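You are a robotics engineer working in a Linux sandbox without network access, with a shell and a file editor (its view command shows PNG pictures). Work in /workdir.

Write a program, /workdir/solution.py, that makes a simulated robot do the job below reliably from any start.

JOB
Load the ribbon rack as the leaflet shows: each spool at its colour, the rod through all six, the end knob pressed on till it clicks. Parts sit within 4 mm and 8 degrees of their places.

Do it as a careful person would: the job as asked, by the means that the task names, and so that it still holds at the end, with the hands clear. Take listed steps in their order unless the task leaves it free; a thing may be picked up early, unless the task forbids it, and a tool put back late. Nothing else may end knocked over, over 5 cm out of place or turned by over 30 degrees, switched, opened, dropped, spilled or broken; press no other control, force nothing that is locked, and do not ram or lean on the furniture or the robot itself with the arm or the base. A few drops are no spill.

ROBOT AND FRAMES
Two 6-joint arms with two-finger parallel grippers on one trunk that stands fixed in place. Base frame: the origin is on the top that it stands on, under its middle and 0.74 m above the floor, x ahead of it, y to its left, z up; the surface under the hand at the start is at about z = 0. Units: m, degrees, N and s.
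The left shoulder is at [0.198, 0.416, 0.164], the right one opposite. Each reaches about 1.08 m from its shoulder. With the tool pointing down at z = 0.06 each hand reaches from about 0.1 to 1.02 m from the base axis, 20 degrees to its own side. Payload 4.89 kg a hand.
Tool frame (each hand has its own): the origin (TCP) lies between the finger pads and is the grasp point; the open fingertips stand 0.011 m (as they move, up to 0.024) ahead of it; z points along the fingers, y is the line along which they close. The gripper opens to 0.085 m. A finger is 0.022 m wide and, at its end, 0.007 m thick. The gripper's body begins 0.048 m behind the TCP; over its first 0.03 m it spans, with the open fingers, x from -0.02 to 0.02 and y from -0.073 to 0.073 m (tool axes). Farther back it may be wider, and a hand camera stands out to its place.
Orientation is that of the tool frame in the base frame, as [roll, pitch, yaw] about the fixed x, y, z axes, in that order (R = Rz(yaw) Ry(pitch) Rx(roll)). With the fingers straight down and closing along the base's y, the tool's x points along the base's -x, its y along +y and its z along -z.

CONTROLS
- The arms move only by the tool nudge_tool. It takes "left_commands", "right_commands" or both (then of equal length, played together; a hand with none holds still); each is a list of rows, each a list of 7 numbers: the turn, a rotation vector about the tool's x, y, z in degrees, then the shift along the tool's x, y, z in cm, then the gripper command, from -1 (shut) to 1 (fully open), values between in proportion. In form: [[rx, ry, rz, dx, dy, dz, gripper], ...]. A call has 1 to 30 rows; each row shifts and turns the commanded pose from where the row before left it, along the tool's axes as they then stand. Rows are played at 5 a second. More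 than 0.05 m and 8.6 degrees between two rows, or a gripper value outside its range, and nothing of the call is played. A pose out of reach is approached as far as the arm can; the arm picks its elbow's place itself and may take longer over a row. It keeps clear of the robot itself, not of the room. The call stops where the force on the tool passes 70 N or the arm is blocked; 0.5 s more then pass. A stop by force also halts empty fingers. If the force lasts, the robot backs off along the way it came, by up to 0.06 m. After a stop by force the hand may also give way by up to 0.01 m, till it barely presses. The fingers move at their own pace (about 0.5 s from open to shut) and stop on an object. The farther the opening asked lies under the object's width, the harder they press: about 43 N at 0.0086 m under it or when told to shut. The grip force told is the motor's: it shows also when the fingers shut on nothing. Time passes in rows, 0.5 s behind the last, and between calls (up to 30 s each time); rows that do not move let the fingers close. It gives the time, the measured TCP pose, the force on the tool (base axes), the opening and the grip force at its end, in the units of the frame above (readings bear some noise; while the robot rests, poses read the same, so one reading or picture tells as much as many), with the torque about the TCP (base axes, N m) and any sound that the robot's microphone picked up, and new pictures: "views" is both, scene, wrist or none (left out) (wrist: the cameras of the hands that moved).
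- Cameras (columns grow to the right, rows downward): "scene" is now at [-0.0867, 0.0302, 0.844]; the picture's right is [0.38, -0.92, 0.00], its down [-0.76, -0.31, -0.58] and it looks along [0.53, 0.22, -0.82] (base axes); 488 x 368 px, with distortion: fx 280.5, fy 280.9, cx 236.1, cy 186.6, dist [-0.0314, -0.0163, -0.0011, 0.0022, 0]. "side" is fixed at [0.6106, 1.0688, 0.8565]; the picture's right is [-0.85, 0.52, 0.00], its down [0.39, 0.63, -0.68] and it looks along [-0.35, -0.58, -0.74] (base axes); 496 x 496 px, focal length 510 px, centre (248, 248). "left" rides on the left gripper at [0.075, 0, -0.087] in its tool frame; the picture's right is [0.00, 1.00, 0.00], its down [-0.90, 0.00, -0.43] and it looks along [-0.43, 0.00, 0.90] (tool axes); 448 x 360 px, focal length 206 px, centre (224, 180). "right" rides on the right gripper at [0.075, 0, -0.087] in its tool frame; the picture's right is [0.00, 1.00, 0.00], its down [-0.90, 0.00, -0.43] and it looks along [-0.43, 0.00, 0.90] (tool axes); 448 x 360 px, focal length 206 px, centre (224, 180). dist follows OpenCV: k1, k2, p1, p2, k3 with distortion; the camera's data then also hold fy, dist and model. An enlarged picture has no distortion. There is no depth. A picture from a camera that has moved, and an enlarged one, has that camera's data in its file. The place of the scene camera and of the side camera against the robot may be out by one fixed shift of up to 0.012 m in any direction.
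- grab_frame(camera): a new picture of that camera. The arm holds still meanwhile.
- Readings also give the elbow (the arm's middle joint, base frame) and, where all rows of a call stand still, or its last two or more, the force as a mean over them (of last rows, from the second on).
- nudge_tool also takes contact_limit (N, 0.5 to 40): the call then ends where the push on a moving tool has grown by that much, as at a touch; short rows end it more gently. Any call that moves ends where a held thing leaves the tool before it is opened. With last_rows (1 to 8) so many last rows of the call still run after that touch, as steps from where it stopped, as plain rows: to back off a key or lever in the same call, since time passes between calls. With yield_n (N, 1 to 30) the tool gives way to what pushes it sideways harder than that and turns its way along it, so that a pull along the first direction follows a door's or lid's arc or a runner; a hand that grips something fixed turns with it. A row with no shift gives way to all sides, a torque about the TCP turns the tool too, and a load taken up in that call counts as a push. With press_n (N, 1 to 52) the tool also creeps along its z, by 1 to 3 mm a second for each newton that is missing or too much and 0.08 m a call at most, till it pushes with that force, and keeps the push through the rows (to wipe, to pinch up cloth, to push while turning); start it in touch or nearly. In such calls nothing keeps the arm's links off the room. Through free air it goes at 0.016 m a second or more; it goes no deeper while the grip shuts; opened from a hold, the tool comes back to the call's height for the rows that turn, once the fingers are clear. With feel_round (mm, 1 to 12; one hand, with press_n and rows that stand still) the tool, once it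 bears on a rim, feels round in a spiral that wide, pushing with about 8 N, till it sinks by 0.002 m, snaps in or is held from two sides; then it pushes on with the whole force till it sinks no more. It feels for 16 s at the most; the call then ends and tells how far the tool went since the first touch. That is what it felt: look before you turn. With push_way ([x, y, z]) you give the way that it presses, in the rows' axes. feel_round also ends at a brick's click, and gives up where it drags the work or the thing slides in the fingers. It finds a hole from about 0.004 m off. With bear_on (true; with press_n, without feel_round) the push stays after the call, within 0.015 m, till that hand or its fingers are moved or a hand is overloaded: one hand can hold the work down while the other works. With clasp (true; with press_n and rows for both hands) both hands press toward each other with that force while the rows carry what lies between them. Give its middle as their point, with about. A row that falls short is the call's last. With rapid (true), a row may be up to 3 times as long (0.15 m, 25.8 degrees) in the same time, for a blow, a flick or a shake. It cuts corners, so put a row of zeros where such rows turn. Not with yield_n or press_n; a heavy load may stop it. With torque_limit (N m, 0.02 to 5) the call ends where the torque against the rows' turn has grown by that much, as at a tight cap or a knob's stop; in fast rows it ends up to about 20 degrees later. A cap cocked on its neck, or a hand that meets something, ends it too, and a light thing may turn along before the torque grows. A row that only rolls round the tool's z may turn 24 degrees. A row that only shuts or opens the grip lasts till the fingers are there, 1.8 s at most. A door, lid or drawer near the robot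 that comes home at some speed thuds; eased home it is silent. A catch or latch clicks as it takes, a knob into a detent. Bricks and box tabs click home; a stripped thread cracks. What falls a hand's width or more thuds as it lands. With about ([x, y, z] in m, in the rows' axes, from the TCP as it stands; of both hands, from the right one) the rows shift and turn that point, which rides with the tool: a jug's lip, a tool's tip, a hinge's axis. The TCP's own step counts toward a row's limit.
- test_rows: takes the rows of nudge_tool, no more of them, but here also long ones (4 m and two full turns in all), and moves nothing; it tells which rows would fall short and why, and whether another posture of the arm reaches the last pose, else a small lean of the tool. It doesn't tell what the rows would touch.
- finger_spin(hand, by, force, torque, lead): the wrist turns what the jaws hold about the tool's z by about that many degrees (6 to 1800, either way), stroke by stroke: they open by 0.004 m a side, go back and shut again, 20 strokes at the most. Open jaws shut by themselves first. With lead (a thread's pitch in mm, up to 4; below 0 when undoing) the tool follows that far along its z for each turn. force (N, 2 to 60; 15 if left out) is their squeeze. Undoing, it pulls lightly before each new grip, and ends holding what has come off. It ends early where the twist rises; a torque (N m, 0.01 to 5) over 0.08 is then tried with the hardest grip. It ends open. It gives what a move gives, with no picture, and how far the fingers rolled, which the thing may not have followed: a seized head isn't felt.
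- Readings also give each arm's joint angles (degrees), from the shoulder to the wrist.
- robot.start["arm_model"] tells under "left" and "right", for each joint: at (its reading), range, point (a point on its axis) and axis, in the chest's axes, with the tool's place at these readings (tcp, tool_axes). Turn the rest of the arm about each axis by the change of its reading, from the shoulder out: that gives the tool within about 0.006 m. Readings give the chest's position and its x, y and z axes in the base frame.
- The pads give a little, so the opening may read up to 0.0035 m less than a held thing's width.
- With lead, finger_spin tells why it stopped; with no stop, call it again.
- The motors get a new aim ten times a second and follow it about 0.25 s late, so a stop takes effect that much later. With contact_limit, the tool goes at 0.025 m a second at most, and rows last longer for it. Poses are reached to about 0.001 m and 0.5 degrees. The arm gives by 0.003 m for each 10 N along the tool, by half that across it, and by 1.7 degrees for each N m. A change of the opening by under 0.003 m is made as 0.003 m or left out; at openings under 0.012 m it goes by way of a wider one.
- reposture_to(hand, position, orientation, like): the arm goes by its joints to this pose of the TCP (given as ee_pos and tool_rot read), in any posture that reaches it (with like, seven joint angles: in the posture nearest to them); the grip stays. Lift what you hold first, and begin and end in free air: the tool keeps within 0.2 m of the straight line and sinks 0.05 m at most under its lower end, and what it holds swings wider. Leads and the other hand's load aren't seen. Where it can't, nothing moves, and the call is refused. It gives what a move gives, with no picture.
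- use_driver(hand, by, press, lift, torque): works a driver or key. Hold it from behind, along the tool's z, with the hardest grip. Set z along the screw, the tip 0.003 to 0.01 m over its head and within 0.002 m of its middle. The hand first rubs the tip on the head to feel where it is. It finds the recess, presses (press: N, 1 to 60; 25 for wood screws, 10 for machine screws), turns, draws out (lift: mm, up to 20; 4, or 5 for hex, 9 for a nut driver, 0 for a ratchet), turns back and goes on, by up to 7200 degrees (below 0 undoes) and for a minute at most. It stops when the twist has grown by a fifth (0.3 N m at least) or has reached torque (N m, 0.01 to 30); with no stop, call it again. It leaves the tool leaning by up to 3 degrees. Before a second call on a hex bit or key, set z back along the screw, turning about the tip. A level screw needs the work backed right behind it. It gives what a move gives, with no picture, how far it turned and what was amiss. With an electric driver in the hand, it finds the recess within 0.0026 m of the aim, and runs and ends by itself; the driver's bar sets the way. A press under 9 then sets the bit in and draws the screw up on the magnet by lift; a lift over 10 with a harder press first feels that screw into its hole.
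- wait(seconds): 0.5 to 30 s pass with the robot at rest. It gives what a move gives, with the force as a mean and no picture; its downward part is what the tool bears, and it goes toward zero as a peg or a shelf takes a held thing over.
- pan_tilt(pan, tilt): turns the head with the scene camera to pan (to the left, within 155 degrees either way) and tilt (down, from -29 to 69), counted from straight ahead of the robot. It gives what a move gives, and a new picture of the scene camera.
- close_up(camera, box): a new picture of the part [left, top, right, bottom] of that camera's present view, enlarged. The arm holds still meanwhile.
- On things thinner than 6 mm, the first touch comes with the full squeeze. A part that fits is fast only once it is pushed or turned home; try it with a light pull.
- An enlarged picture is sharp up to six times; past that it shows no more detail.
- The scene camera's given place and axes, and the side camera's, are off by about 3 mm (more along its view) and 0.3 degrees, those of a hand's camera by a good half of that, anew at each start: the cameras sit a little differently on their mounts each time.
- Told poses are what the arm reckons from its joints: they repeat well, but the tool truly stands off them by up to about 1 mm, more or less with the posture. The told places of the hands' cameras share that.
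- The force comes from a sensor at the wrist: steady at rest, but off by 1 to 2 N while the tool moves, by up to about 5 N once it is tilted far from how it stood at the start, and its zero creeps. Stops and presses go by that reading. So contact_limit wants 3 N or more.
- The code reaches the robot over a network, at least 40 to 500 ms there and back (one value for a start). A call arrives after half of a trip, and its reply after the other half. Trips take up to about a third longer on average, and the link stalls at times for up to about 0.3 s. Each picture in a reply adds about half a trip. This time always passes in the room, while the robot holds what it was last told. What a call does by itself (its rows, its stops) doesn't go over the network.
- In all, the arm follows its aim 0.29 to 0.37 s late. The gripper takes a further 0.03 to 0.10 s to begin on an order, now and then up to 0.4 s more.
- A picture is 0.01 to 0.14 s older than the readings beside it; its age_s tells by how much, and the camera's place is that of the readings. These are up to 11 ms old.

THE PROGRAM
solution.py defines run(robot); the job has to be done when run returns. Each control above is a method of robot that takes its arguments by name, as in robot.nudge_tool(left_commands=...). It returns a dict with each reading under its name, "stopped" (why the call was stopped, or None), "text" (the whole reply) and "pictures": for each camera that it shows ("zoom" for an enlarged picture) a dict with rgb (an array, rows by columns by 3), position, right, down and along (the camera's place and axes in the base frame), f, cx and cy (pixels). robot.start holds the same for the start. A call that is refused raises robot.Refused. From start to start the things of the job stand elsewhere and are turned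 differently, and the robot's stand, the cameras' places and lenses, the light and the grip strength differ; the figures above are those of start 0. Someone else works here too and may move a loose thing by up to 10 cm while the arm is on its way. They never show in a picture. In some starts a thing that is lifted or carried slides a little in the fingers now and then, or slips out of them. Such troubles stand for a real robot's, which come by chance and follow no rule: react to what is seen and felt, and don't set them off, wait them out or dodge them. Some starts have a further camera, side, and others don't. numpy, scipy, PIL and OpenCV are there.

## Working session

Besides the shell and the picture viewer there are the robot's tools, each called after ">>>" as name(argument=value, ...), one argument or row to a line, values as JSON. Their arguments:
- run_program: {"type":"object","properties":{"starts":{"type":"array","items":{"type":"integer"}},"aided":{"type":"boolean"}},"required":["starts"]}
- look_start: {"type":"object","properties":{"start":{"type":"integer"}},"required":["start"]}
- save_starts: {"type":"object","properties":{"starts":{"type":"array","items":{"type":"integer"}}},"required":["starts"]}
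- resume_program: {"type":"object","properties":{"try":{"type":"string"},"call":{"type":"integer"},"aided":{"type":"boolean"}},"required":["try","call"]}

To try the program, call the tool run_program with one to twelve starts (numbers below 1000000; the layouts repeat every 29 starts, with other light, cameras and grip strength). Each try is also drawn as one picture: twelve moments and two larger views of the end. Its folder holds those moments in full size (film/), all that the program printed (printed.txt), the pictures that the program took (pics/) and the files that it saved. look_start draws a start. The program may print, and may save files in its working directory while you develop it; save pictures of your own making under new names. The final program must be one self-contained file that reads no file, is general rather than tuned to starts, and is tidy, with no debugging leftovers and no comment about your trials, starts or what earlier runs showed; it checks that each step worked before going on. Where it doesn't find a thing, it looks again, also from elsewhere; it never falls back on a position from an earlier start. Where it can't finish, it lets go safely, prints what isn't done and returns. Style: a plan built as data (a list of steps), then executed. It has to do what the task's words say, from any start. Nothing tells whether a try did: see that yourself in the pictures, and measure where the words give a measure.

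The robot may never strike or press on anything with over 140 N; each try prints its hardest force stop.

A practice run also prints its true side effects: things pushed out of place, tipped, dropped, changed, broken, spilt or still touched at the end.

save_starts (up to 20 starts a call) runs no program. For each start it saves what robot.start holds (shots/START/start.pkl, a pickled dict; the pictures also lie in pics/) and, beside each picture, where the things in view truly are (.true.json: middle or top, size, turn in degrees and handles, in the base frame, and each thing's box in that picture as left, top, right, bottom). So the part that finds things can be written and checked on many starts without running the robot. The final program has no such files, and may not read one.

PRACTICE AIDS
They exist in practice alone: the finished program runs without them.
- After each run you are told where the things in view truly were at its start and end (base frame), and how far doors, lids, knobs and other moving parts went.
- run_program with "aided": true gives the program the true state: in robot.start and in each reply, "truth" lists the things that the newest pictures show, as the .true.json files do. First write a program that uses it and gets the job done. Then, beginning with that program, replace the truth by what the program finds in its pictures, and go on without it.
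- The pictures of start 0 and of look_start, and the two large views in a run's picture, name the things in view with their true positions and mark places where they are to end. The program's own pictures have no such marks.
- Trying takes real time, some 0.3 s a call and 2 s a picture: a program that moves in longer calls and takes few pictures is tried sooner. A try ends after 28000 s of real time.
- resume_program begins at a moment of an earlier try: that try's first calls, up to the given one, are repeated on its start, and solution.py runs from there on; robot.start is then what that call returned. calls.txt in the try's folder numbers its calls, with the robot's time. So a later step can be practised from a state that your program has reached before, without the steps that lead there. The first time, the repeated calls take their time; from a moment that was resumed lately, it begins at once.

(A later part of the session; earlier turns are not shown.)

```bash
cd /workdir && cat src/a_base.py && ls runs | tail -40
```

```text
"""Load the ribbon rack: six spools at their colours, the rod through them, the end knob pressed on.

The hand cameras find every part and measure it again right before it is gripped or fitted.
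A model of both arms and of the table decides which hand does a step and how it is held.
Poses are 4 x 4 matrices in the base frame; lengths are in metres, angles in degrees.
"""
import collections
import contextlib
import copy
import itertools
import math
import re

import cv2
import numpy as np
from scipy.spatial.transform import Rotation

MM = 0.001
UP = np.array([0.0, 0.0, 1.0])
HANDS = ("left", "right")
OTHER = {"left": "right", "right": "left"}
COLOURS = ("red", "orange", "yellow", "green", "blue", "purple")

# The ranges of hue, saturation and brightness (the board's grey is 1) of each tint.
TINTS = {
    "red": ((340, 370), (0.35, 2), (0.08, 9)), "orange": ((11, 29), (0.53, 2), (0.15, 9)),
    "yellow": ((40, 72), (0.33, 2), (0.15, 9)), "green": ((90, 170), (0.2, 2), (0.08, 9)),
    "blue": ((195, 243), (0.28, 2), (0.08, 9)), "purple": ((252, 320), (0.2, 2), (0.08, 9)),
    "wood": ((27, 44), (0.24, 2), (0.33, 9)), "brown": ((4, 27), (0.24, 0.76), (0.06, 1.3)),
    "paper": ((-90, 450), (-1, 0.2), (1.25, 9)), "dark": ((-90, 450), (-1, 2), (0.001, 0.65))}

# The work board and the leaflet that leans on it.
BOARD_DEPTH, BOARD_WIDTH, BOARD_TOP = 0.52, 0.78, 9 * MM
LEAFLET_WIDTH, LEAFLET_LENGTH, LEAFLET_SLOPE = 0.42, 0.30, 63

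# The rack's frame lies on the board under the rod's middle; x runs from red to purple.
SLOT_X = {colour: (i - 2.5) * 32.2 * MM for i, colour in enumerate(COLOURS)}
DOT_Y, DOT_Z, DOT_RADIUS = -42 * MM, 11.6 * MM, 6.9 * MM
PLATE_INNER, PLATE_OUTER, PLATE_TOP, PLATE_HALF_WIDTH = 95 * MM, 107 * MM, 62 * MM, 33 * MM
HOLE_Z, SEAT_Z, DIVIDER_TOP, RAIL_HALF_WIDTH = 44.3 * MM, 41.6 * MM, 30 * MM, 27 * MM

# Round parts have z as their axis. The knob's z points out of its bore, the rod's out of its tip.
SPOOL_RADIUS, SPOOL_HALF, RING_OUTER, RING_INNER = 28 * MM, 13 * MM, 15 * MM, 9 * MM
KNOB_RADIUS, KNOB_HALF = 11 * MM, 11 * MM
KNOB_PROFILE = np.array([(-11, 7), (-7, 11), (10, 11), (11, 10)]) * MM
ROD_RADIUS, ROD_SHAFT, ROD_LENGTH, ROD_CONE, REST_AXIS_Z = 4.75 * MM, 227 * MM, 249 * MM, 9 * MM, 21 * MM

# The width at which each part is gripped, and how far the fingers open for it.
WIDTH = {"rack": 2 * RAIL_HALF_WIDTH, "rod": 2 * ROD_RADIUS, "knob": 2 * KNOB_RADIUS,
         **dict.fromkeys(COLOURS, 2 * SPOOL_RADIUS)}
OPENING = {"rack": 76 * MM, "rod": 30 * MM, "knob": 46 * MM, **dict.fromkeys(COLOURS, 76 * MM)}

# The gripper and its camera, in the tool frame.
FULL_OPENING, FINGER_HALF = 85 * MM, 11 * MM
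CAMERA_PLACE, CLEAR_SIGHT = np.array([0.075, 0.0, -0.087]), np.array([-0.2, 0.0, 0.98])
CLEAR_SLOPES = np.array([(-0.55, -0.9), (0.25, 0.9)])


class Trouble(Exception):
    """A step did not work; the message says what was seen or felt."""


class NoRoom(Trouble):
    """No pose serves for what was to be done."""


def title(name):
    return f"{name} spool" if name in COLOURS else name


# ---------------------------------------------------------------- geometry

def unit(v):
    return v / np.linalg.norm(v, axis=-1, keepdims=True)


def shift(x=0.0, y=0.0, z=0.0):
    pose = np.eye(4)
    pose[:3, 3] = x, y, z
    return pose


def turn(x=0.0, y=0.0, z=0.0):
    """The rotation by a rotation vector given in degrees."""
    pose = np.eye(4)
    pose[:3, :3] = Rotation.from_rotvec([x, y, z], degrees=True).as_matrix()
    return pose


def frame(origin, z, x=None):
    """The pose with this origin and z axis whose x axis lies nearest to x."""
    z = unit(np.asarray(z, float))
    x = np.eye(3)[np.argmin(np.abs(z))] if x is None else np.asarray(x, float)
    x = unit(x - z * (x @ z))
    pose = shift(*origin)
    pose[:3, :3] = np.column_stack([x, np.cross(z, x), z])
    return pose


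def level(x, y, z, yaw):
    return shift(x, y, z) @ turn(z=yaw)


def downward(x, y, z, yaw=0.0, lean=0.0):
    """A tool pose that points down; a positive lean brings the camera to the upper side."""
    return level(x, y, z, yaw) @ turn(y=180 + lean)


def inverse(pose):
    return np.linalg.inv(pose)


def place(pose):
    return pose[..., :3, 3]


def axis(pose):
    return pose[..., :3, 2]


def yaw_of(pose):
    return math.degrees(math.atan2(pose[1, 0], pose[0, 0]))


def apply(pose, points):
    return np.asarray(points) @ pose[:3, :3].T + pose[:3, 3]


def raised(pose, height):
    return shift(z=height) @ pose


def moved(pose, vector):
    return shift(*vector) @ pose


def distance(a, b):
    return float(np.linalg.norm(place(a) - place(b)))


def angle_between(a, b):
    return math.degrees(math.acos(np.clip(unit(a) @ unit(b), -1, 1)))


def rotation_between(a, b):
    """The rotation vector, in degrees and in a's axes, that turns pose a into pose b."""
    return Rotation.from_matrix(a[:3, :3].T @ b[:3, :3]).as_rotvec(degrees=True)


def straight(a, b, step=0.01, swing=5.0):
    """Evenly spaced poses from a (left out) to b."""
    rotation = rotation_between(a, b)
    count = max(1, math.ceil(distance(a, b) / step), math.ceil(np.linalg.norm(rotation) / swing))
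    share = np.arange(1, count + 1)[:, None] / count
    poses = np.tile(np.eye(4), (count, 1, 1))
    poses[:, :3, :3] = a[:3, :3] @ Rotation.from_rotvec(share * rotation, degrees=True).as_matrix()
    poses[:, :3, 3] = place(a) + share * (place(b) - place(a))
    return poses


def middle_of(points):
    return (points.min(0) + points.max(0)) / 2


def line(first, last, count):
    return np.linspace(first, last, count)


def circle(radius, z=0.0, count=48):
    angles = np.linspace(0, 2 * np.pi, count, endpoint=False)
    return np.column_stack([radius * np.cos(angles), radius * np.sin(angles), np.full(count, z)])


class Solid:
    """A box, or a cylinder about its own z, given by its pose and its half sizes."""

    def __init__(self, pose, half, is_round=False):
        self.pose, self.half, self.is_round = pose, np.array(half, float), is_round
        self.extent = np.abs(pose[:3, :3]) @ self.half

    def distance(self, points):
        local = np.abs((points - place(self.pose)) @ self.pose[:3, :3])
        if self.is_round:
            over = np.stack([np.hypot(local[..., 0], local[..., 1]) - self.half[0],
                             local[..., 2] - self.half[2]], -1)
        else:
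            over = local - self.half
        return np.linalg.norm(np.maximum(over, 0), axis=-1) + np.minimum(over.max(-1), 0)

    def skin(self, step=0.012):
        """Points spread over the surface."""
        spans = [np.linspace(-h, h, math.ceil(2 * h / step) + 1) for h in self.half]
        if self.is_round:
            count = max(6, math.ceil(2 * np.pi * self.half[0] / step))
            points = np.vstack([circle(self.half[0], z, count) for z in spans[2]])
        else:
            points = np.array(list(itertools.product(*spans)))
            points = points[np.isclose(np.abs(points), self.half).any(1)]
        return apply(self.pose, points)


def block(pose, xs, ys, zs):
    """The box that spans these ranges in the frame of the pose."""
    low, high = np.sort([xs, ys, zs], axis=1).T
    return Solid(pose @ shift(*(low + high) / 2), (high - low) / 2)


def drum(pose, radius, zs):
    """The cylinder about the pose's z that spans this range."""
    return Solid(pose @ shift(z=sum(zs) / 2), (radius, radius, abs(zs[1] - zs[0]) / 2), True)


def solids_of(name, pose):
    """The simple bodies that stand for a part."""
    if name in COLOURS:
        return [drum(pose, SPOOL_RADIUS, (-SPOOL_HALF, SPOOL_HALF))]
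    if name == "knob":
        return [drum(pose, KNOB_RADIUS, (-KNOB_HALF, KNOB_HALF))]
    if name == "rod":
        return [drum(pose, ROD_RADIUS, (-ROD_SHAFT, 0)), drum(pose, KNOB_RADIUS, (-ROD_LENGTH, -ROD_SHAFT))]
    if name == "rest":
        posts = [block(pose, (-0.016, 0.016), (s * 0.07, s * 0.085), (0, 0.022)) for s in (-1, 1)]
        return posts + [block(pose, (-0.016, 0.016), (-0.085, 0.085), (0, 0.005))]
    plates = [block(pose, (s * PLATE_INNER, s * PLATE_OUTER), (-PLATE_HALF_WIDTH, PLATE_HALF_WIDTH),
                    (DOT_Z, PLATE_TOP)) for s in (-1, 1)]
    return plates + [block(pose, (-0.115, 0.115), (-0.051, 0.041), (0, DOT_Z)),
                     block(pose, (-PLATE_INNER, PLATE_INNER), (-RAIL_HALF_WIDTH, RAIL_HALF_WIDTH),
                           (DOT_Z, DIVIDER_TOP))]


def room_around(balls, solids, enough=0.04):
    """For each set of balls (..., count, 4), its least distance from the solids, up to `enough`."""
    flat = balls.reshape(-1, 4)
    room = np.full(len(flat), enough)
    for solid in solids:
        low = np.flatnonzero(flat[:, 2] - flat[:, 3] < solid.pose[2, 3] + solid.extent[2] + enough)
        offset = np.abs(flat[low, :2] - solid.pose[:2, 3]) - solid.extent[:2]
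        near = low[offset.max(1) - flat[low, 3] < enough]
        room[near] = np.minimum(room[near], solid.distance(flat[near, :3]) - flat[near, 3])
    return room.reshape(balls.shape[:-1]).min(-1)


def room_between(a, b):
    """The least distance between two sets of balls (..., count, 4)."""
    squares = ((a[..., :3] ** 2).sum(-1)[..., :, None] + (b[..., :3] ** 2).sum(-1)[..., None, :]
               - 2 * a[..., :3] @ np.swapaxes(b[..., :3], -1, -2))
    return (np.sqrt(np.maximum(squares, 0)) - a[..., :, None, 3] - b[..., None, :, 3]).min((-1, -2))


def as_balls(points, radius=0.0):
    points = np.asarray(points, float)
    return np.concatenate([points, np.full(points.shape[:-1] + (1,), radius)], -1)


def balls_of(name, pose):
    return as_balls(np.vstack([solid.skin() for solid in solids_of(name, pose)]))


def carried(poses, balls):
    """Balls given in a moving frame, at each of its poses."""
    centres = balls[:, :3] @ np.swapaxes(poses[:, :3, :3], 1, 2) + poses[:, None, :3, 3]
    return np.concatenate([centres, np.broadcast_to(balls[:, 3:], centres.shape[:2] + (1,))], -1)
022_start58
023_start100
023_start101
023_start102
023_start104
023_start87
023_start89
023_start91
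023_start93
023_start95
023_start96
023_start97
023_start99
024_start89
024_start91
024_start99
025_start104
025_start105
025_start106
025_start107
025_start108
025_start109
025_start110
025_start111
025_start112
025_start89
026_start113
026_start114
026_start115
026_start116
026_start117
026_start119
026_start121
026_start122
027_start116
027_start121
027_start123
027_start124
027_start125
027_start126
```

```bash
cd /workdir && cat src/f_table.py src/g_planner.py
```

```text
# ---------------------------------------------------------------- what is known of the table

def seat(colour):
    """A spool's place in the rack's frame."""
    return shift(SLOT_X[colour], 0, SEAT_Z) @ turn(y=90)


def on_rod_axis(x):
    """The pose, in the rack's frame, of a rod that points to the red end and has its tip at x."""
    return shift(x, 0, HOLE_Z) @ turn(y=-90)


ROD_HOME = on_rod_axis(PLATE_OUTER - ROD_SHAFT)
ROD_HEAD = shift(z=KNOB_HALF - ROD_LENGTH)
KNOB_HOME = shift(-PLATE_OUTER - KNOB_HALF, 0, HOLE_Z) @ turn(y=90)


class Table:
    """The board, the leaflet, the loose parts and those that have been fitted to the rack."""

    CLUTTER_TOP, LEAFLET_TOP = 0.08, 0.29

    def __init__(self):
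        self.board = self.leaflet = None
        self.loose, self.fitted = {}, {}
        self.surveyed = False

    def pose(self, name):
        if name in self.fitted:
            return self.loose["rack"] @ self.fitted[name]
        if name not in self.loose:
            raise Trouble(f"the {title(name)} is not to be seen")
        return self.loose[name]

    def rod_out(self):
        """How far the rod still has to go in."""
        return place(self.fitted["rod"])[0] - place(ROD_HOME)[0] if "rod" in self.fitted else np.inf

    def floor(self, point, radius):
        """The height under the middle of a round part, which may lean from the board's edge down to the table."""
        x, y, _ = np.abs(apply(inverse(self.board), point))
        outside = max(0.0, x - BOARD_DEPTH / 2, y - BOARD_WIDTH / 2)
        return BOARD_TOP * radius / (radius + outside) if outside < radius else 0.0

    def area(self, margin):
        """The x range and y range of the board in front of the leaflet, with a margin."""
        x, y, _ = place(self.board)
        return ((x - BOARD_DEPTH / 2 - margin, self.leaflet[0, 3]),
                (y - BOARD_WIDTH / 2 - margin, y + BOARD_WIDTH / 2 + margin))

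    def ground(self):
        top = block(np.eye(4), (-2, 2), (-2, 2), (-1, 0))
        if self.board is None:
            return [top]
        return [top, block(self.board, (-BOARD_DEPTH / 2, BOARD_DEPTH / 2), (-BOARD_WIDTH / 2, BOARD_WIDTH / 2),
                           (-1, BOARD_TOP))]

    def fixtures(self):
        """The robot's head on its pole, the leaflet, and whatever may stand behind and beside the board."""
        base = np.eye(4)
        solids = [drum(base, 0.04, (0, 0.8)), drum(shift(-0.04), 0.12, (0.72, 1.0))]
        if self.leaflet is None:
            return solids + [block(base, (x, 2), (-2, 2), (0, top))
                             for x, top in ((-2, self.CLUTTER_TOP), (0.32, self.LEAFLET_TOP), (0.7, 2))]
        half, (x, y, _) = LEAFLET_WIDTH / 2 + 0.012, place(self.board)
        solids.append(block(base, (x + BOARD_DEPTH / 2, 2), (-2, 2), (0, 2)))
        solids.append(block(raised(self.leaflet, BOARD_TOP) @ turn(y=-LEAFLET_SLOPE), (0, LEAFLET_LENGTH),
                            (-half, half), (-0.2, 3 * MM)))
        across = [apply(inverse(self.board), place(self.pose(name)))[1] for name in COLOURS if name in self.loose]
        for side in (-1, 1):
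            clear = max([BOARD_WIDTH / 2 + 0.02] + [side * spool + 0.042 for spool in across])
            solids += [block(self.board, (-0.3, 0.3), (side * clear, side * 2), (0, self.CLUTTER_TOP)),
                       block(base, (0.38, 2), (y + side * 0.55, side * 2), (0, self.LEAFLET_TOP))]
        if not self.surveyed:
            solids.append(block(self.board, (-0.32, 0.3), (-0.45, 0.45), (0, self.CLUTTER_TOP)))
        return solids

    def things(self, without=()):
        """The fixtures and every part but those named."""
        names = [name for name in (*self.loose, *self.fitted) if name not in without]
        return self.fixtures() + [solid for name in names for solid in solids_of(name, self.pose(name))]

    def solids(self, without=()):
        return self.ground() + self.things(without)

    def free_spots(self, without, count):
        """Points on the board, well apart, that have the most room around them."""
        xs, ys = np.arange(0.045 - BOARD_DEPTH / 2, 0.1, 0.01), np.arange(-0.33, 0.331, 0.01)
        spots = apply(self.board, [(x, y, BOARD_TOP) for x in xs for y in ys])
        room = room_around(as_balls(spots + 0.015 * UP)[:, None], self.things(without), 0.15)
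        room = np.minimum(room, 2 * (apply(inverse(self.board), spots)[:, 0] + BOARD_DEPTH / 2))
        chosen = []
        while len(chosen) < count and room.max() > 0.045:
            chosen.append((spots[np.argmax(room)], room.max()))
            room[np.linalg.norm(spots - chosen[-1][0], axis=1) < 0.055] = 0
        return chosen


class Eyes:
    """The two hand cameras."""

    MOST_ZOOM = 5

    def __init__(self, body):
        self.body = body
        self.mount, self.checked = {hand: np.eye(4) for hand in HANDS}, set()
        self.offsets = {hand: [] for hand in HANDS}
        self.lens = {hand: self.develop(hand, body.reading["pictures"][hand]) for hand in HANDS}
        for hand, lens in self.lens.items():
            lens.pose = inverse(body.pose(hand)) @ lens.pose

    def develop(self, hand, shot):
        """The picture, without the steady offset between the camera's told place and its place on the tool."""
        self.offsets[hand].append(shot["position"] - apply(self.body.pose(hand), CAMERA_PLACE))
        return Picture({**shot, "position": shot["position"] - np.median(self.offsets[hand], 0)}, self.mount[hand])

    def pixels(self, hand, tool, points):
        return self.lens[hand].project(apply(inverse(tool), points))

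    def wide(self, hand):
        return self.develop(hand, self.body.call("grab_frame", camera=hand)["pictures"][hand])

    def close(self, hand, points, margin=0.015):
        """An enlarged picture of the part of the view that holds the points."""
        size = np.array(self.lens[hand].rgb.shape[1::-1])
        corners = np.array(list(itertools.product((-margin, margin), (-margin, margin), (0,))))
        pixels = self.pixels(hand, self.body.pose(hand), (np.reshape(points, (-1, 1, 3)) + corners).reshape(-1, 3))
        low, high = np.clip([pixels.min(0), pixels.max(0)], 0, size)
        span = size * max(((high - low) / size).max(), 1 / self.MOST_ZOOM)
        corner = np.clip((low + high - span) / 2, 0, size - span)
        box = [round(float(v)) for v in (*corner, *(corner + span))]
        return self.develop(hand, self.body.call("close_up", camera=hand, box=box)["pictures"]["zoom"])


# ---------------------------------------------------------------- choosing grips and places

def leaning_grip(half, width, lean, spare):
    """The tool's pose in the frame of a round part that is taken aslant from behind its z.

    The fingers' leading corners lie on the part's axis, `spare` short of its far face.
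    """
    return shift(z=half - spare) @ turn(y=lean) @ shift(math.copysign(FINGER_HALF, lean), 0, -fingertip(width))


STANDING_KNOB_GRIP, LYING_KNOB_GRIP = (leaning_grip(KNOB_HALF, WIDTH["knob"], lean, 3.5 * MM) for lean in (55, 70))


def grip_from_above(point, along, width, depth):
    """The tool's pose with its x along a level direction and its fingertips `depth` under a point."""
    return frame(point + (fingertip(width) - depth) * UP, -UP, along)


def with_part_at(goal, held):
    """The tool's pose that brings a round part, held at this pose, to the goal, with the fingers pointing down."""
    return frame(place(goal), axis(goal), -UP) @ inverse(frame(place(held), axis(held), UP))


class Planner:
    """Rates the ways to do a thing by the room that they leave and the strain on the arm."""

    HOVER = 0.085
    ROD_GRIP, ROD_FIRST_DEPTH = 176 * MM, 115 * MM

    def __init__(self, body, table):
        self.body, self.table = body, table

    def cost(self, hand, poses, openings, without, load=None, rises=(0, HOVER), others=None, least=2.5 * MM):
        """For each pose, what it costs to come down to it from above; infinite where there is no room."""
        poses = np.array(poses).reshape(-1, 4, 4)
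        things, ground = self.table.things(without), self.table.ground()
        cost, room = np.zeros(len(poses)), np.full(len(poses), 0.04)
        for opening in openings:
            tool = carried(poses, np.vstack([PALM_BALLS, finger_balls(opening)]))
            room[room_around(tool, ground) < 1.5 * MM] = -1
        for rise in rises:
            left = np.flatnonzero(room > least)
            lifted = raised(poses[left], rise)
            room[left] = np.minimum(room[left], self.body.room(hand, lifted, things, max(openings), load, others))
            cost[left] = np.maximum(cost[left], self.body.strain(hand, lifted))
        left = np.flatnonzero(room > least)
        wrists = self.body.arms[hand].balls(self.body.arms[hand].joints(poses[left]))[2]
        room[left] = np.minimum(room[left], room_around(wrists, ground) if len(left) else 0)
        return np.where(room > least, cost + 3 * np.exp(-room.clip(0) / 0.007), np.inf)

    def effort(self, hand, poses):
        """A small cost for the way from where the hand stands."""
        arm = self.body.arms[hand]
        way = np.abs(arm.joints(np.array(poses)) - arm.joints(self.body.aim[hand])).max(-1)
        return np.nan_to_num(way, nan=360.0) / 500

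    @staticmethod
    def cheapest(options, what):
        """The rest of the option whose first entry, its cost, is lowest."""
        options = [option for option in options if np.isfinite(option[0])]
        if not options:
            raise NoRoom(f"no hand has room to {what}")
        return min(options, key=lambda option: option[0])[1:]

    # Views.

    def views(self, hand, points, reach, yaws=range(0, 360, 20), leans=(0, 20, -20), others=None):
        """(cost, pose) of tool poses from which the camera sees the points past the fingers."""
        ways = list(itertools.product(yaws, leans))
        poses = [downward(*middle_of(points), *way) @ shift(*-(CAMERA_PLACE + reach * CLEAR_SIGHT)) for way in ways]
        cost = self.cost(hand, poses, [self.body.opening(hand)], (), self.body.load[hand], (0,), others, 0.015)
        sights = np.array([apply(inverse(pose), points) for pose in poses]) - CAMERA_PLACE
        slopes = sights[..., :2] / sights[..., 2:]
        hidden = np.abs(slopes - slopes.clip(*CLEAR_SLOPES)).max((1, 2))
        return list(zip(cost + 5 * hidden + [abs(lean) / 60 for _, lean in ways], poses))

    def view(self, points, reach, hands=HANDS, dislike=lambda camera: 0, **options):
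        """The hand and the pose for a view; `dislike` adds a cost for the camera's place."""
        return self.cheapest([(cost + self.effort(hand, pose) + dislike(apply(pose, CAMERA_PLACE)), hand, pose)
                              for hand in hands for cost, pose in self.views(hand, points, reach, **options)], "look")

    # Spools.

    def over_slot(self, colour, rack):
        """The tool's pose with the spool in its seat and the camera toward the rack's middle."""
        return grip_from_above(place(rack @ seat(colour)), -np.sign(SLOT_X[colour]) * rack[:3, 0],
                               WIDTH[colour], 0.012)

    def slot_cost(self, hand, colour, rack):
        return self.cost(hand, self.over_slot(colour, rack), [0.066], ("rack", *COLOURS))[0]

    def rim_grips(self, hand, colour, poses):
        """(cost, pose) of the better grip on each spool that stands on its rim."""
        grips = [[frame(place(pose), -UP + axis(pose) * axis(pose)[2], sign * axis(pose))
                  @ shift(z=0.012 - fingertip(WIDTH[colour])) for sign in (-1, 1)] for pose in poses]
        costs = self.cost(hand, grips, [OPENING[colour]], [colour]).reshape(-1, 2)
        costs += self.effort(hand, grips) / 2
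        return [(cost.min(), pair[cost.argmin()]) for cost, pair in zip(costs, grips)]

    def seatings(self, colour):
        """(cost, hand, grip) of the ways to take the spool straight to its slot; none unless it stands on its rim."""
        spool, rack = self.table.pose(colour), self.table.pose("rack")
        options = [(cost + self.slot_cost(hand, colour, rack), hand, grip) for hand in HANDS
                   for cost, grip in self.rim_grips(hand, colour, [spool]) if abs(axis(spool)[2]) < 0.3]
        return [option for option in options if np.isfinite(option[0])]

    def leaning_grips(self, hand, name, lean, ends=(0, 180)):
        """(cost, pose) of the best grip with this lean on a spool or the knob, from behind it or from either end."""
        half, pose = KNOB_HALF if name == "knob" else SPOOL_HALF, self.table.pose(name)
        ways = list(itertools.product(ends, range(0, 360, 12), (3.5 * MM, 6.5 * MM)))
        grips = np.array([pose @ turn(x=end) @ turn(z=spin) @ leaning_grip(half, WIDTH[name], lean, spare)
                          for end, spin, spare in ways])
        cost = self.cost(hand, grips, [WIDTH[name], OPENING[name]], [name]) + self.effort(hand, grips)
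        cost += [60 * spare for _, _, spare in ways]
        return cost.min(), grips[cost.argmin()]

    def taking(self, name, direct):
        """The hand and grip of the cheapest direct way; where there is none, those of standing the part up."""
        return (*self.cheapest(direct, f"take the {title(name)}"), None) if direct else self.standing_up(name)

    def standing_up(self, name):
        """The hand, its grip on a spool or the knob, and the tool's pose with that set on its rim at a free spot."""
        spots, part = self.table.free_spots([name], 10), self.table.pose(name)
        height = max(WIDTH[name] / 2, 0.015)
        ways = [(spot + height * UP, room, yaw) for spot, room in spots for yaw in range(0, 360, 30)]
        if not ways:
            raise Trouble("there is no free spot on the board")
        onward = self.onward_costs(name, [level(*centre, yaw) @ turn(y=90) for centre, _, yaw in ways])
        spot_cost = np.array([2 * math.exp(-room / 0.05) + math.dist(centre, place(part)) for centre, room, _ in ways])
        options = []
        for hand, lean in itertools.product(HANDS, (55, 45, 35, 65, 74, 25, -25, -35, -45)):
            cost, grip = self.leaning_grips(hand, name, lean)
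            if np.isfinite(cost):
                held = place(inverse(grip) @ part)
                downs = np.array([downward(*centre, yaw, lean - math.copysign(90, lean)) @ shift(*-held)
                                  for centre, _, yaw in ways])
                joints = self.body.arms[hand].joints
                costs = (self.cost(hand, downs, [OPENING[name]], [name]) + spot_cost
                         + np.minimum(onward[hand], onward[OTHER[hand]] + 0.5)
                         + np.nan_to_num(np.abs(joints(downs) - joints(grip)).max(-1)) / 300)
                options.append((cost + costs.min() + abs(lean - 50) / 150, hand, grip, downs[costs.argmin()]))
        return self.cheapest(options, f"stand the {title(name)} on its rim")

    def onward_costs(self, name, stands):
        """For each hand, the costs of fitting a part that stands on its rim at each of these poses."""
        if name in COLOURS:
            return {hand: np.array([cost for cost, _ in self.rim_grips(hand, name, stands)])
                    + self.slot_cost(hand, name, self.table.pose("rack")) for hand in HANDS}
        grips = [[stand @ turn(x=end) @ LYING_KNOB_GRIP for end in (0, 180)] for stand in stands]
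        costs = self.cost("left", grips, [OPENING[name]], [name]).reshape(-1, 2).max(1)
        return {"left": costs, "right": costs + np.inf}

    # The rod and the knob.

    @staticmethod
    def rod_grip(rod, sign=1, back=ROD_GRIP, depth=8 * MM):
        """The tool's pose on the shaft, `back` from the tip, with the camera toward the tip or, by sign, away."""
        point = place(rod @ shift(z=-back))
        return grip_from_above(point, sign * axis(rod), WIDTH["rod"], min(depth, point[2] - BOARD_TOP - 2.5 * MM))

    def rod_taking(self):
        """The right hand's grip on the loose rod, and the sign and the distance from the tip that it has."""
        rod, rack, options = self.table.pose("rod"), self.table.pose("rack"), []
        for sign, aside, depth in itertools.product((1, -1), (0, -16, 16, -32, 32), (8, 2)):
            back = self.ROD_GRIP + aside * MM
            poses = [self.rod_grip(rod, sign, back, depth * MM), *self.threading(rack, sign, back)]
            cost = self.cost("right", poses, [WIDTH["rod"], OPENING["rod"]], ["rod"]).sum()
            options.append((cost + abs(aside) / 10 + (8 - depth), poses[0], (sign, back)))
        return self.cheapest(options, "take the rod")

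    @staticmethod
    def head_grip(rod):
        return grip_from_above(place(rod @ ROD_HEAD @ shift(z=-4 * MM)), axis(rod), WIDTH["knob"], 0.01)

    def threading(self, rack, sign=1, back=ROD_GRIP):
        """The right hand's poses with the rod before the purple plate and part way in."""
        return [self.rod_grip(rack @ on_rod_axis(PLATE_OUTER - depth), sign, back)
                for depth in (-0.02, self.ROD_FIRST_DEPTH)]

    @staticmethod
    def backstop(rack, x):
        """The right hand's pose with the edge of its shut fingers on the rod's axis at x."""
        return grip_from_above(apply(rack, [x + FINGER_HALF, 0, HOLE_Z]), -rack[:3, 0], 0, 0.013)

    @staticmethod
    def brace(rack):
        """The left hand's pose with the edges of its open fingers on the red plate."""
        return grip_from_above(apply(rack, [-PLATE_OUTER - FINGER_HALF, 0, HOLE_Z]), rack[:3, 0], OPENING["rod"], 0.012)

    def knob_grips(self):
        """(cost, hand, grip) of the ways to take the knob straight to the rod."""
        options = [(cost + abs(lean - 55) / 30, "left", grip) for lean in (55, 48, 62, 70, 76)
                   for cost, grip in [self.leaning_grips("left", "knob", lean, ends=[0])]]
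        return [option for option in options if np.isfinite(option[0])]

    # The rack.

    @staticmethod
    def rack_grip(x, yaw, lean):
        """The tool's pose in the rack's frame with the fingers on the rails at x."""
        height = DOT_Z + 2.5 * MM + FINGER_HALF * abs(math.sin(math.radians(lean)))
        return downward(x, 0, height, yaw, lean) @ shift(z=-fingertip(WIDTH["rack"]))

    def working_cost(self, racks):
        """How hard the loading, the threading and the pressing are with the rack at each of these poses."""
        parts = ("rack", "rod", "knob", *COLOURS)

        def worst(hand, poses_of, opening, load=None):
            poses = [poses_of(rack) for rack in racks]
            return self.cost(hand, poses, [opening], parts, load).reshape(len(racks), -1).max(1)

        rod, knob = balls_of("rod", inverse(self.rod_grip(ROD_HOME)) @ ROD_HOME)[::6], inverse(STANDING_KNOB_GRIP)
        costs = [np.min([worst(hand, lambda rack: [self.over_slot(colour, rack) for colour in half], 0.066)
                         for hand in HANDS], 0) for half in (("red", "yellow"), ("green", "purple"))]
        costs += [worst("right", lambda rack: self.threading(rack), OPENING["rod"], rod),
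                  worst("right", lambda rack: [self.backstop(rack, x) for x in (0.12, 0.26)], 0),
                  worst("left", lambda rack: [self.brace(rack)], OPENING["rod"]),
                  worst("left", lambda rack: [with_part_at(rack @ KNOB_HOME @ shift(z=z), knob)
                                              for z in (0.015, -0.04)], OPENING["knob"])]
        return np.sum(costs, 0)

    def rack_cost(self, racks):
        """The working cost, and more where a rack crowds another part or overhangs the board."""
        skin = carried(np.array(racks), balls_of("rack", np.eye(4))[::3])
        rest = [solid for name in ("rest", "rod") if name in self.table.loose
                for solid in solids_of(name, self.table.pose(name))]
        room = np.minimum(room_around(skin, self.table.things(("rack", "rest", "rod", *self.table.fitted)), 0.1),
                          room_around(skin, rest, 0.1) + 0.01)
        inset = apply(inverse(self.table.board), skin[..., :3])[..., 0].min(1) + BOARD_DEPTH / 2
        cost = np.where((room > 0.012) & (inset > -0.01), 5 * np.exp(-room / 0.02) + np.exp(-inset / 0.02), np.inf)
        left = np.flatnonzero(np.isfinite(cost))
        if len(left):
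            cost[left] += self.working_cost([racks[i] for i in left])
        return cost

    def rack_move(self):
        """None if the rack stands well; otherwise the hand, its grip and its pose at a better place."""
        now = self.table.pose("rack")
        xs, ys = np.arange(-0.21, 0.0, 0.015), np.arange(-0.03, 0.16, 0.015)
        ways = list(itertools.product(xs, ys, (0, -12, 12, -24, 24)))
        racks = [self.table.board @ level(x, y, BOARD_TOP, askew - 90) for x, y, askew in ways]
        costs = self.rack_cost(racks) + [abs(askew) / 50 for _, _, askew in ways]
        costs += [distance(rack, now) for rack in racks]
        if angle_between(now[:3, 0], [0, -1, 0]) < 28 and self.rack_cost([now])[0] < costs.min() + 0.8:
            return None
        options, best = [], np.argsort(costs)[:20]
        for hand, x, yaw, lean in itertools.product(HANDS, (0, -0.032, 0.032), (0, 180), (0, -14, 14)):
            grip = self.rack_grip(x, yaw, lean)
            poses = np.array([now, *(racks[i] for i in best)]) @ grip
            at_grip, *at_goals = self.cost(hand, poses, [OPENING["rack"]], ["rack"])
            joints = self.body.arms[hand].joints(poses)
            totals = (at_grip + costs[best] + at_goals + np.nan_to_num(np.abs(joints[1:] - joints[0]).max(-1)) / 200
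                      + abs(x) * 15 + abs(lean) / 25)
            options += [(total, hand, poses[0], goal) for total, goal in zip(totals, poses[1:])]
        return self.cheapest(options, "turn the rack")
```

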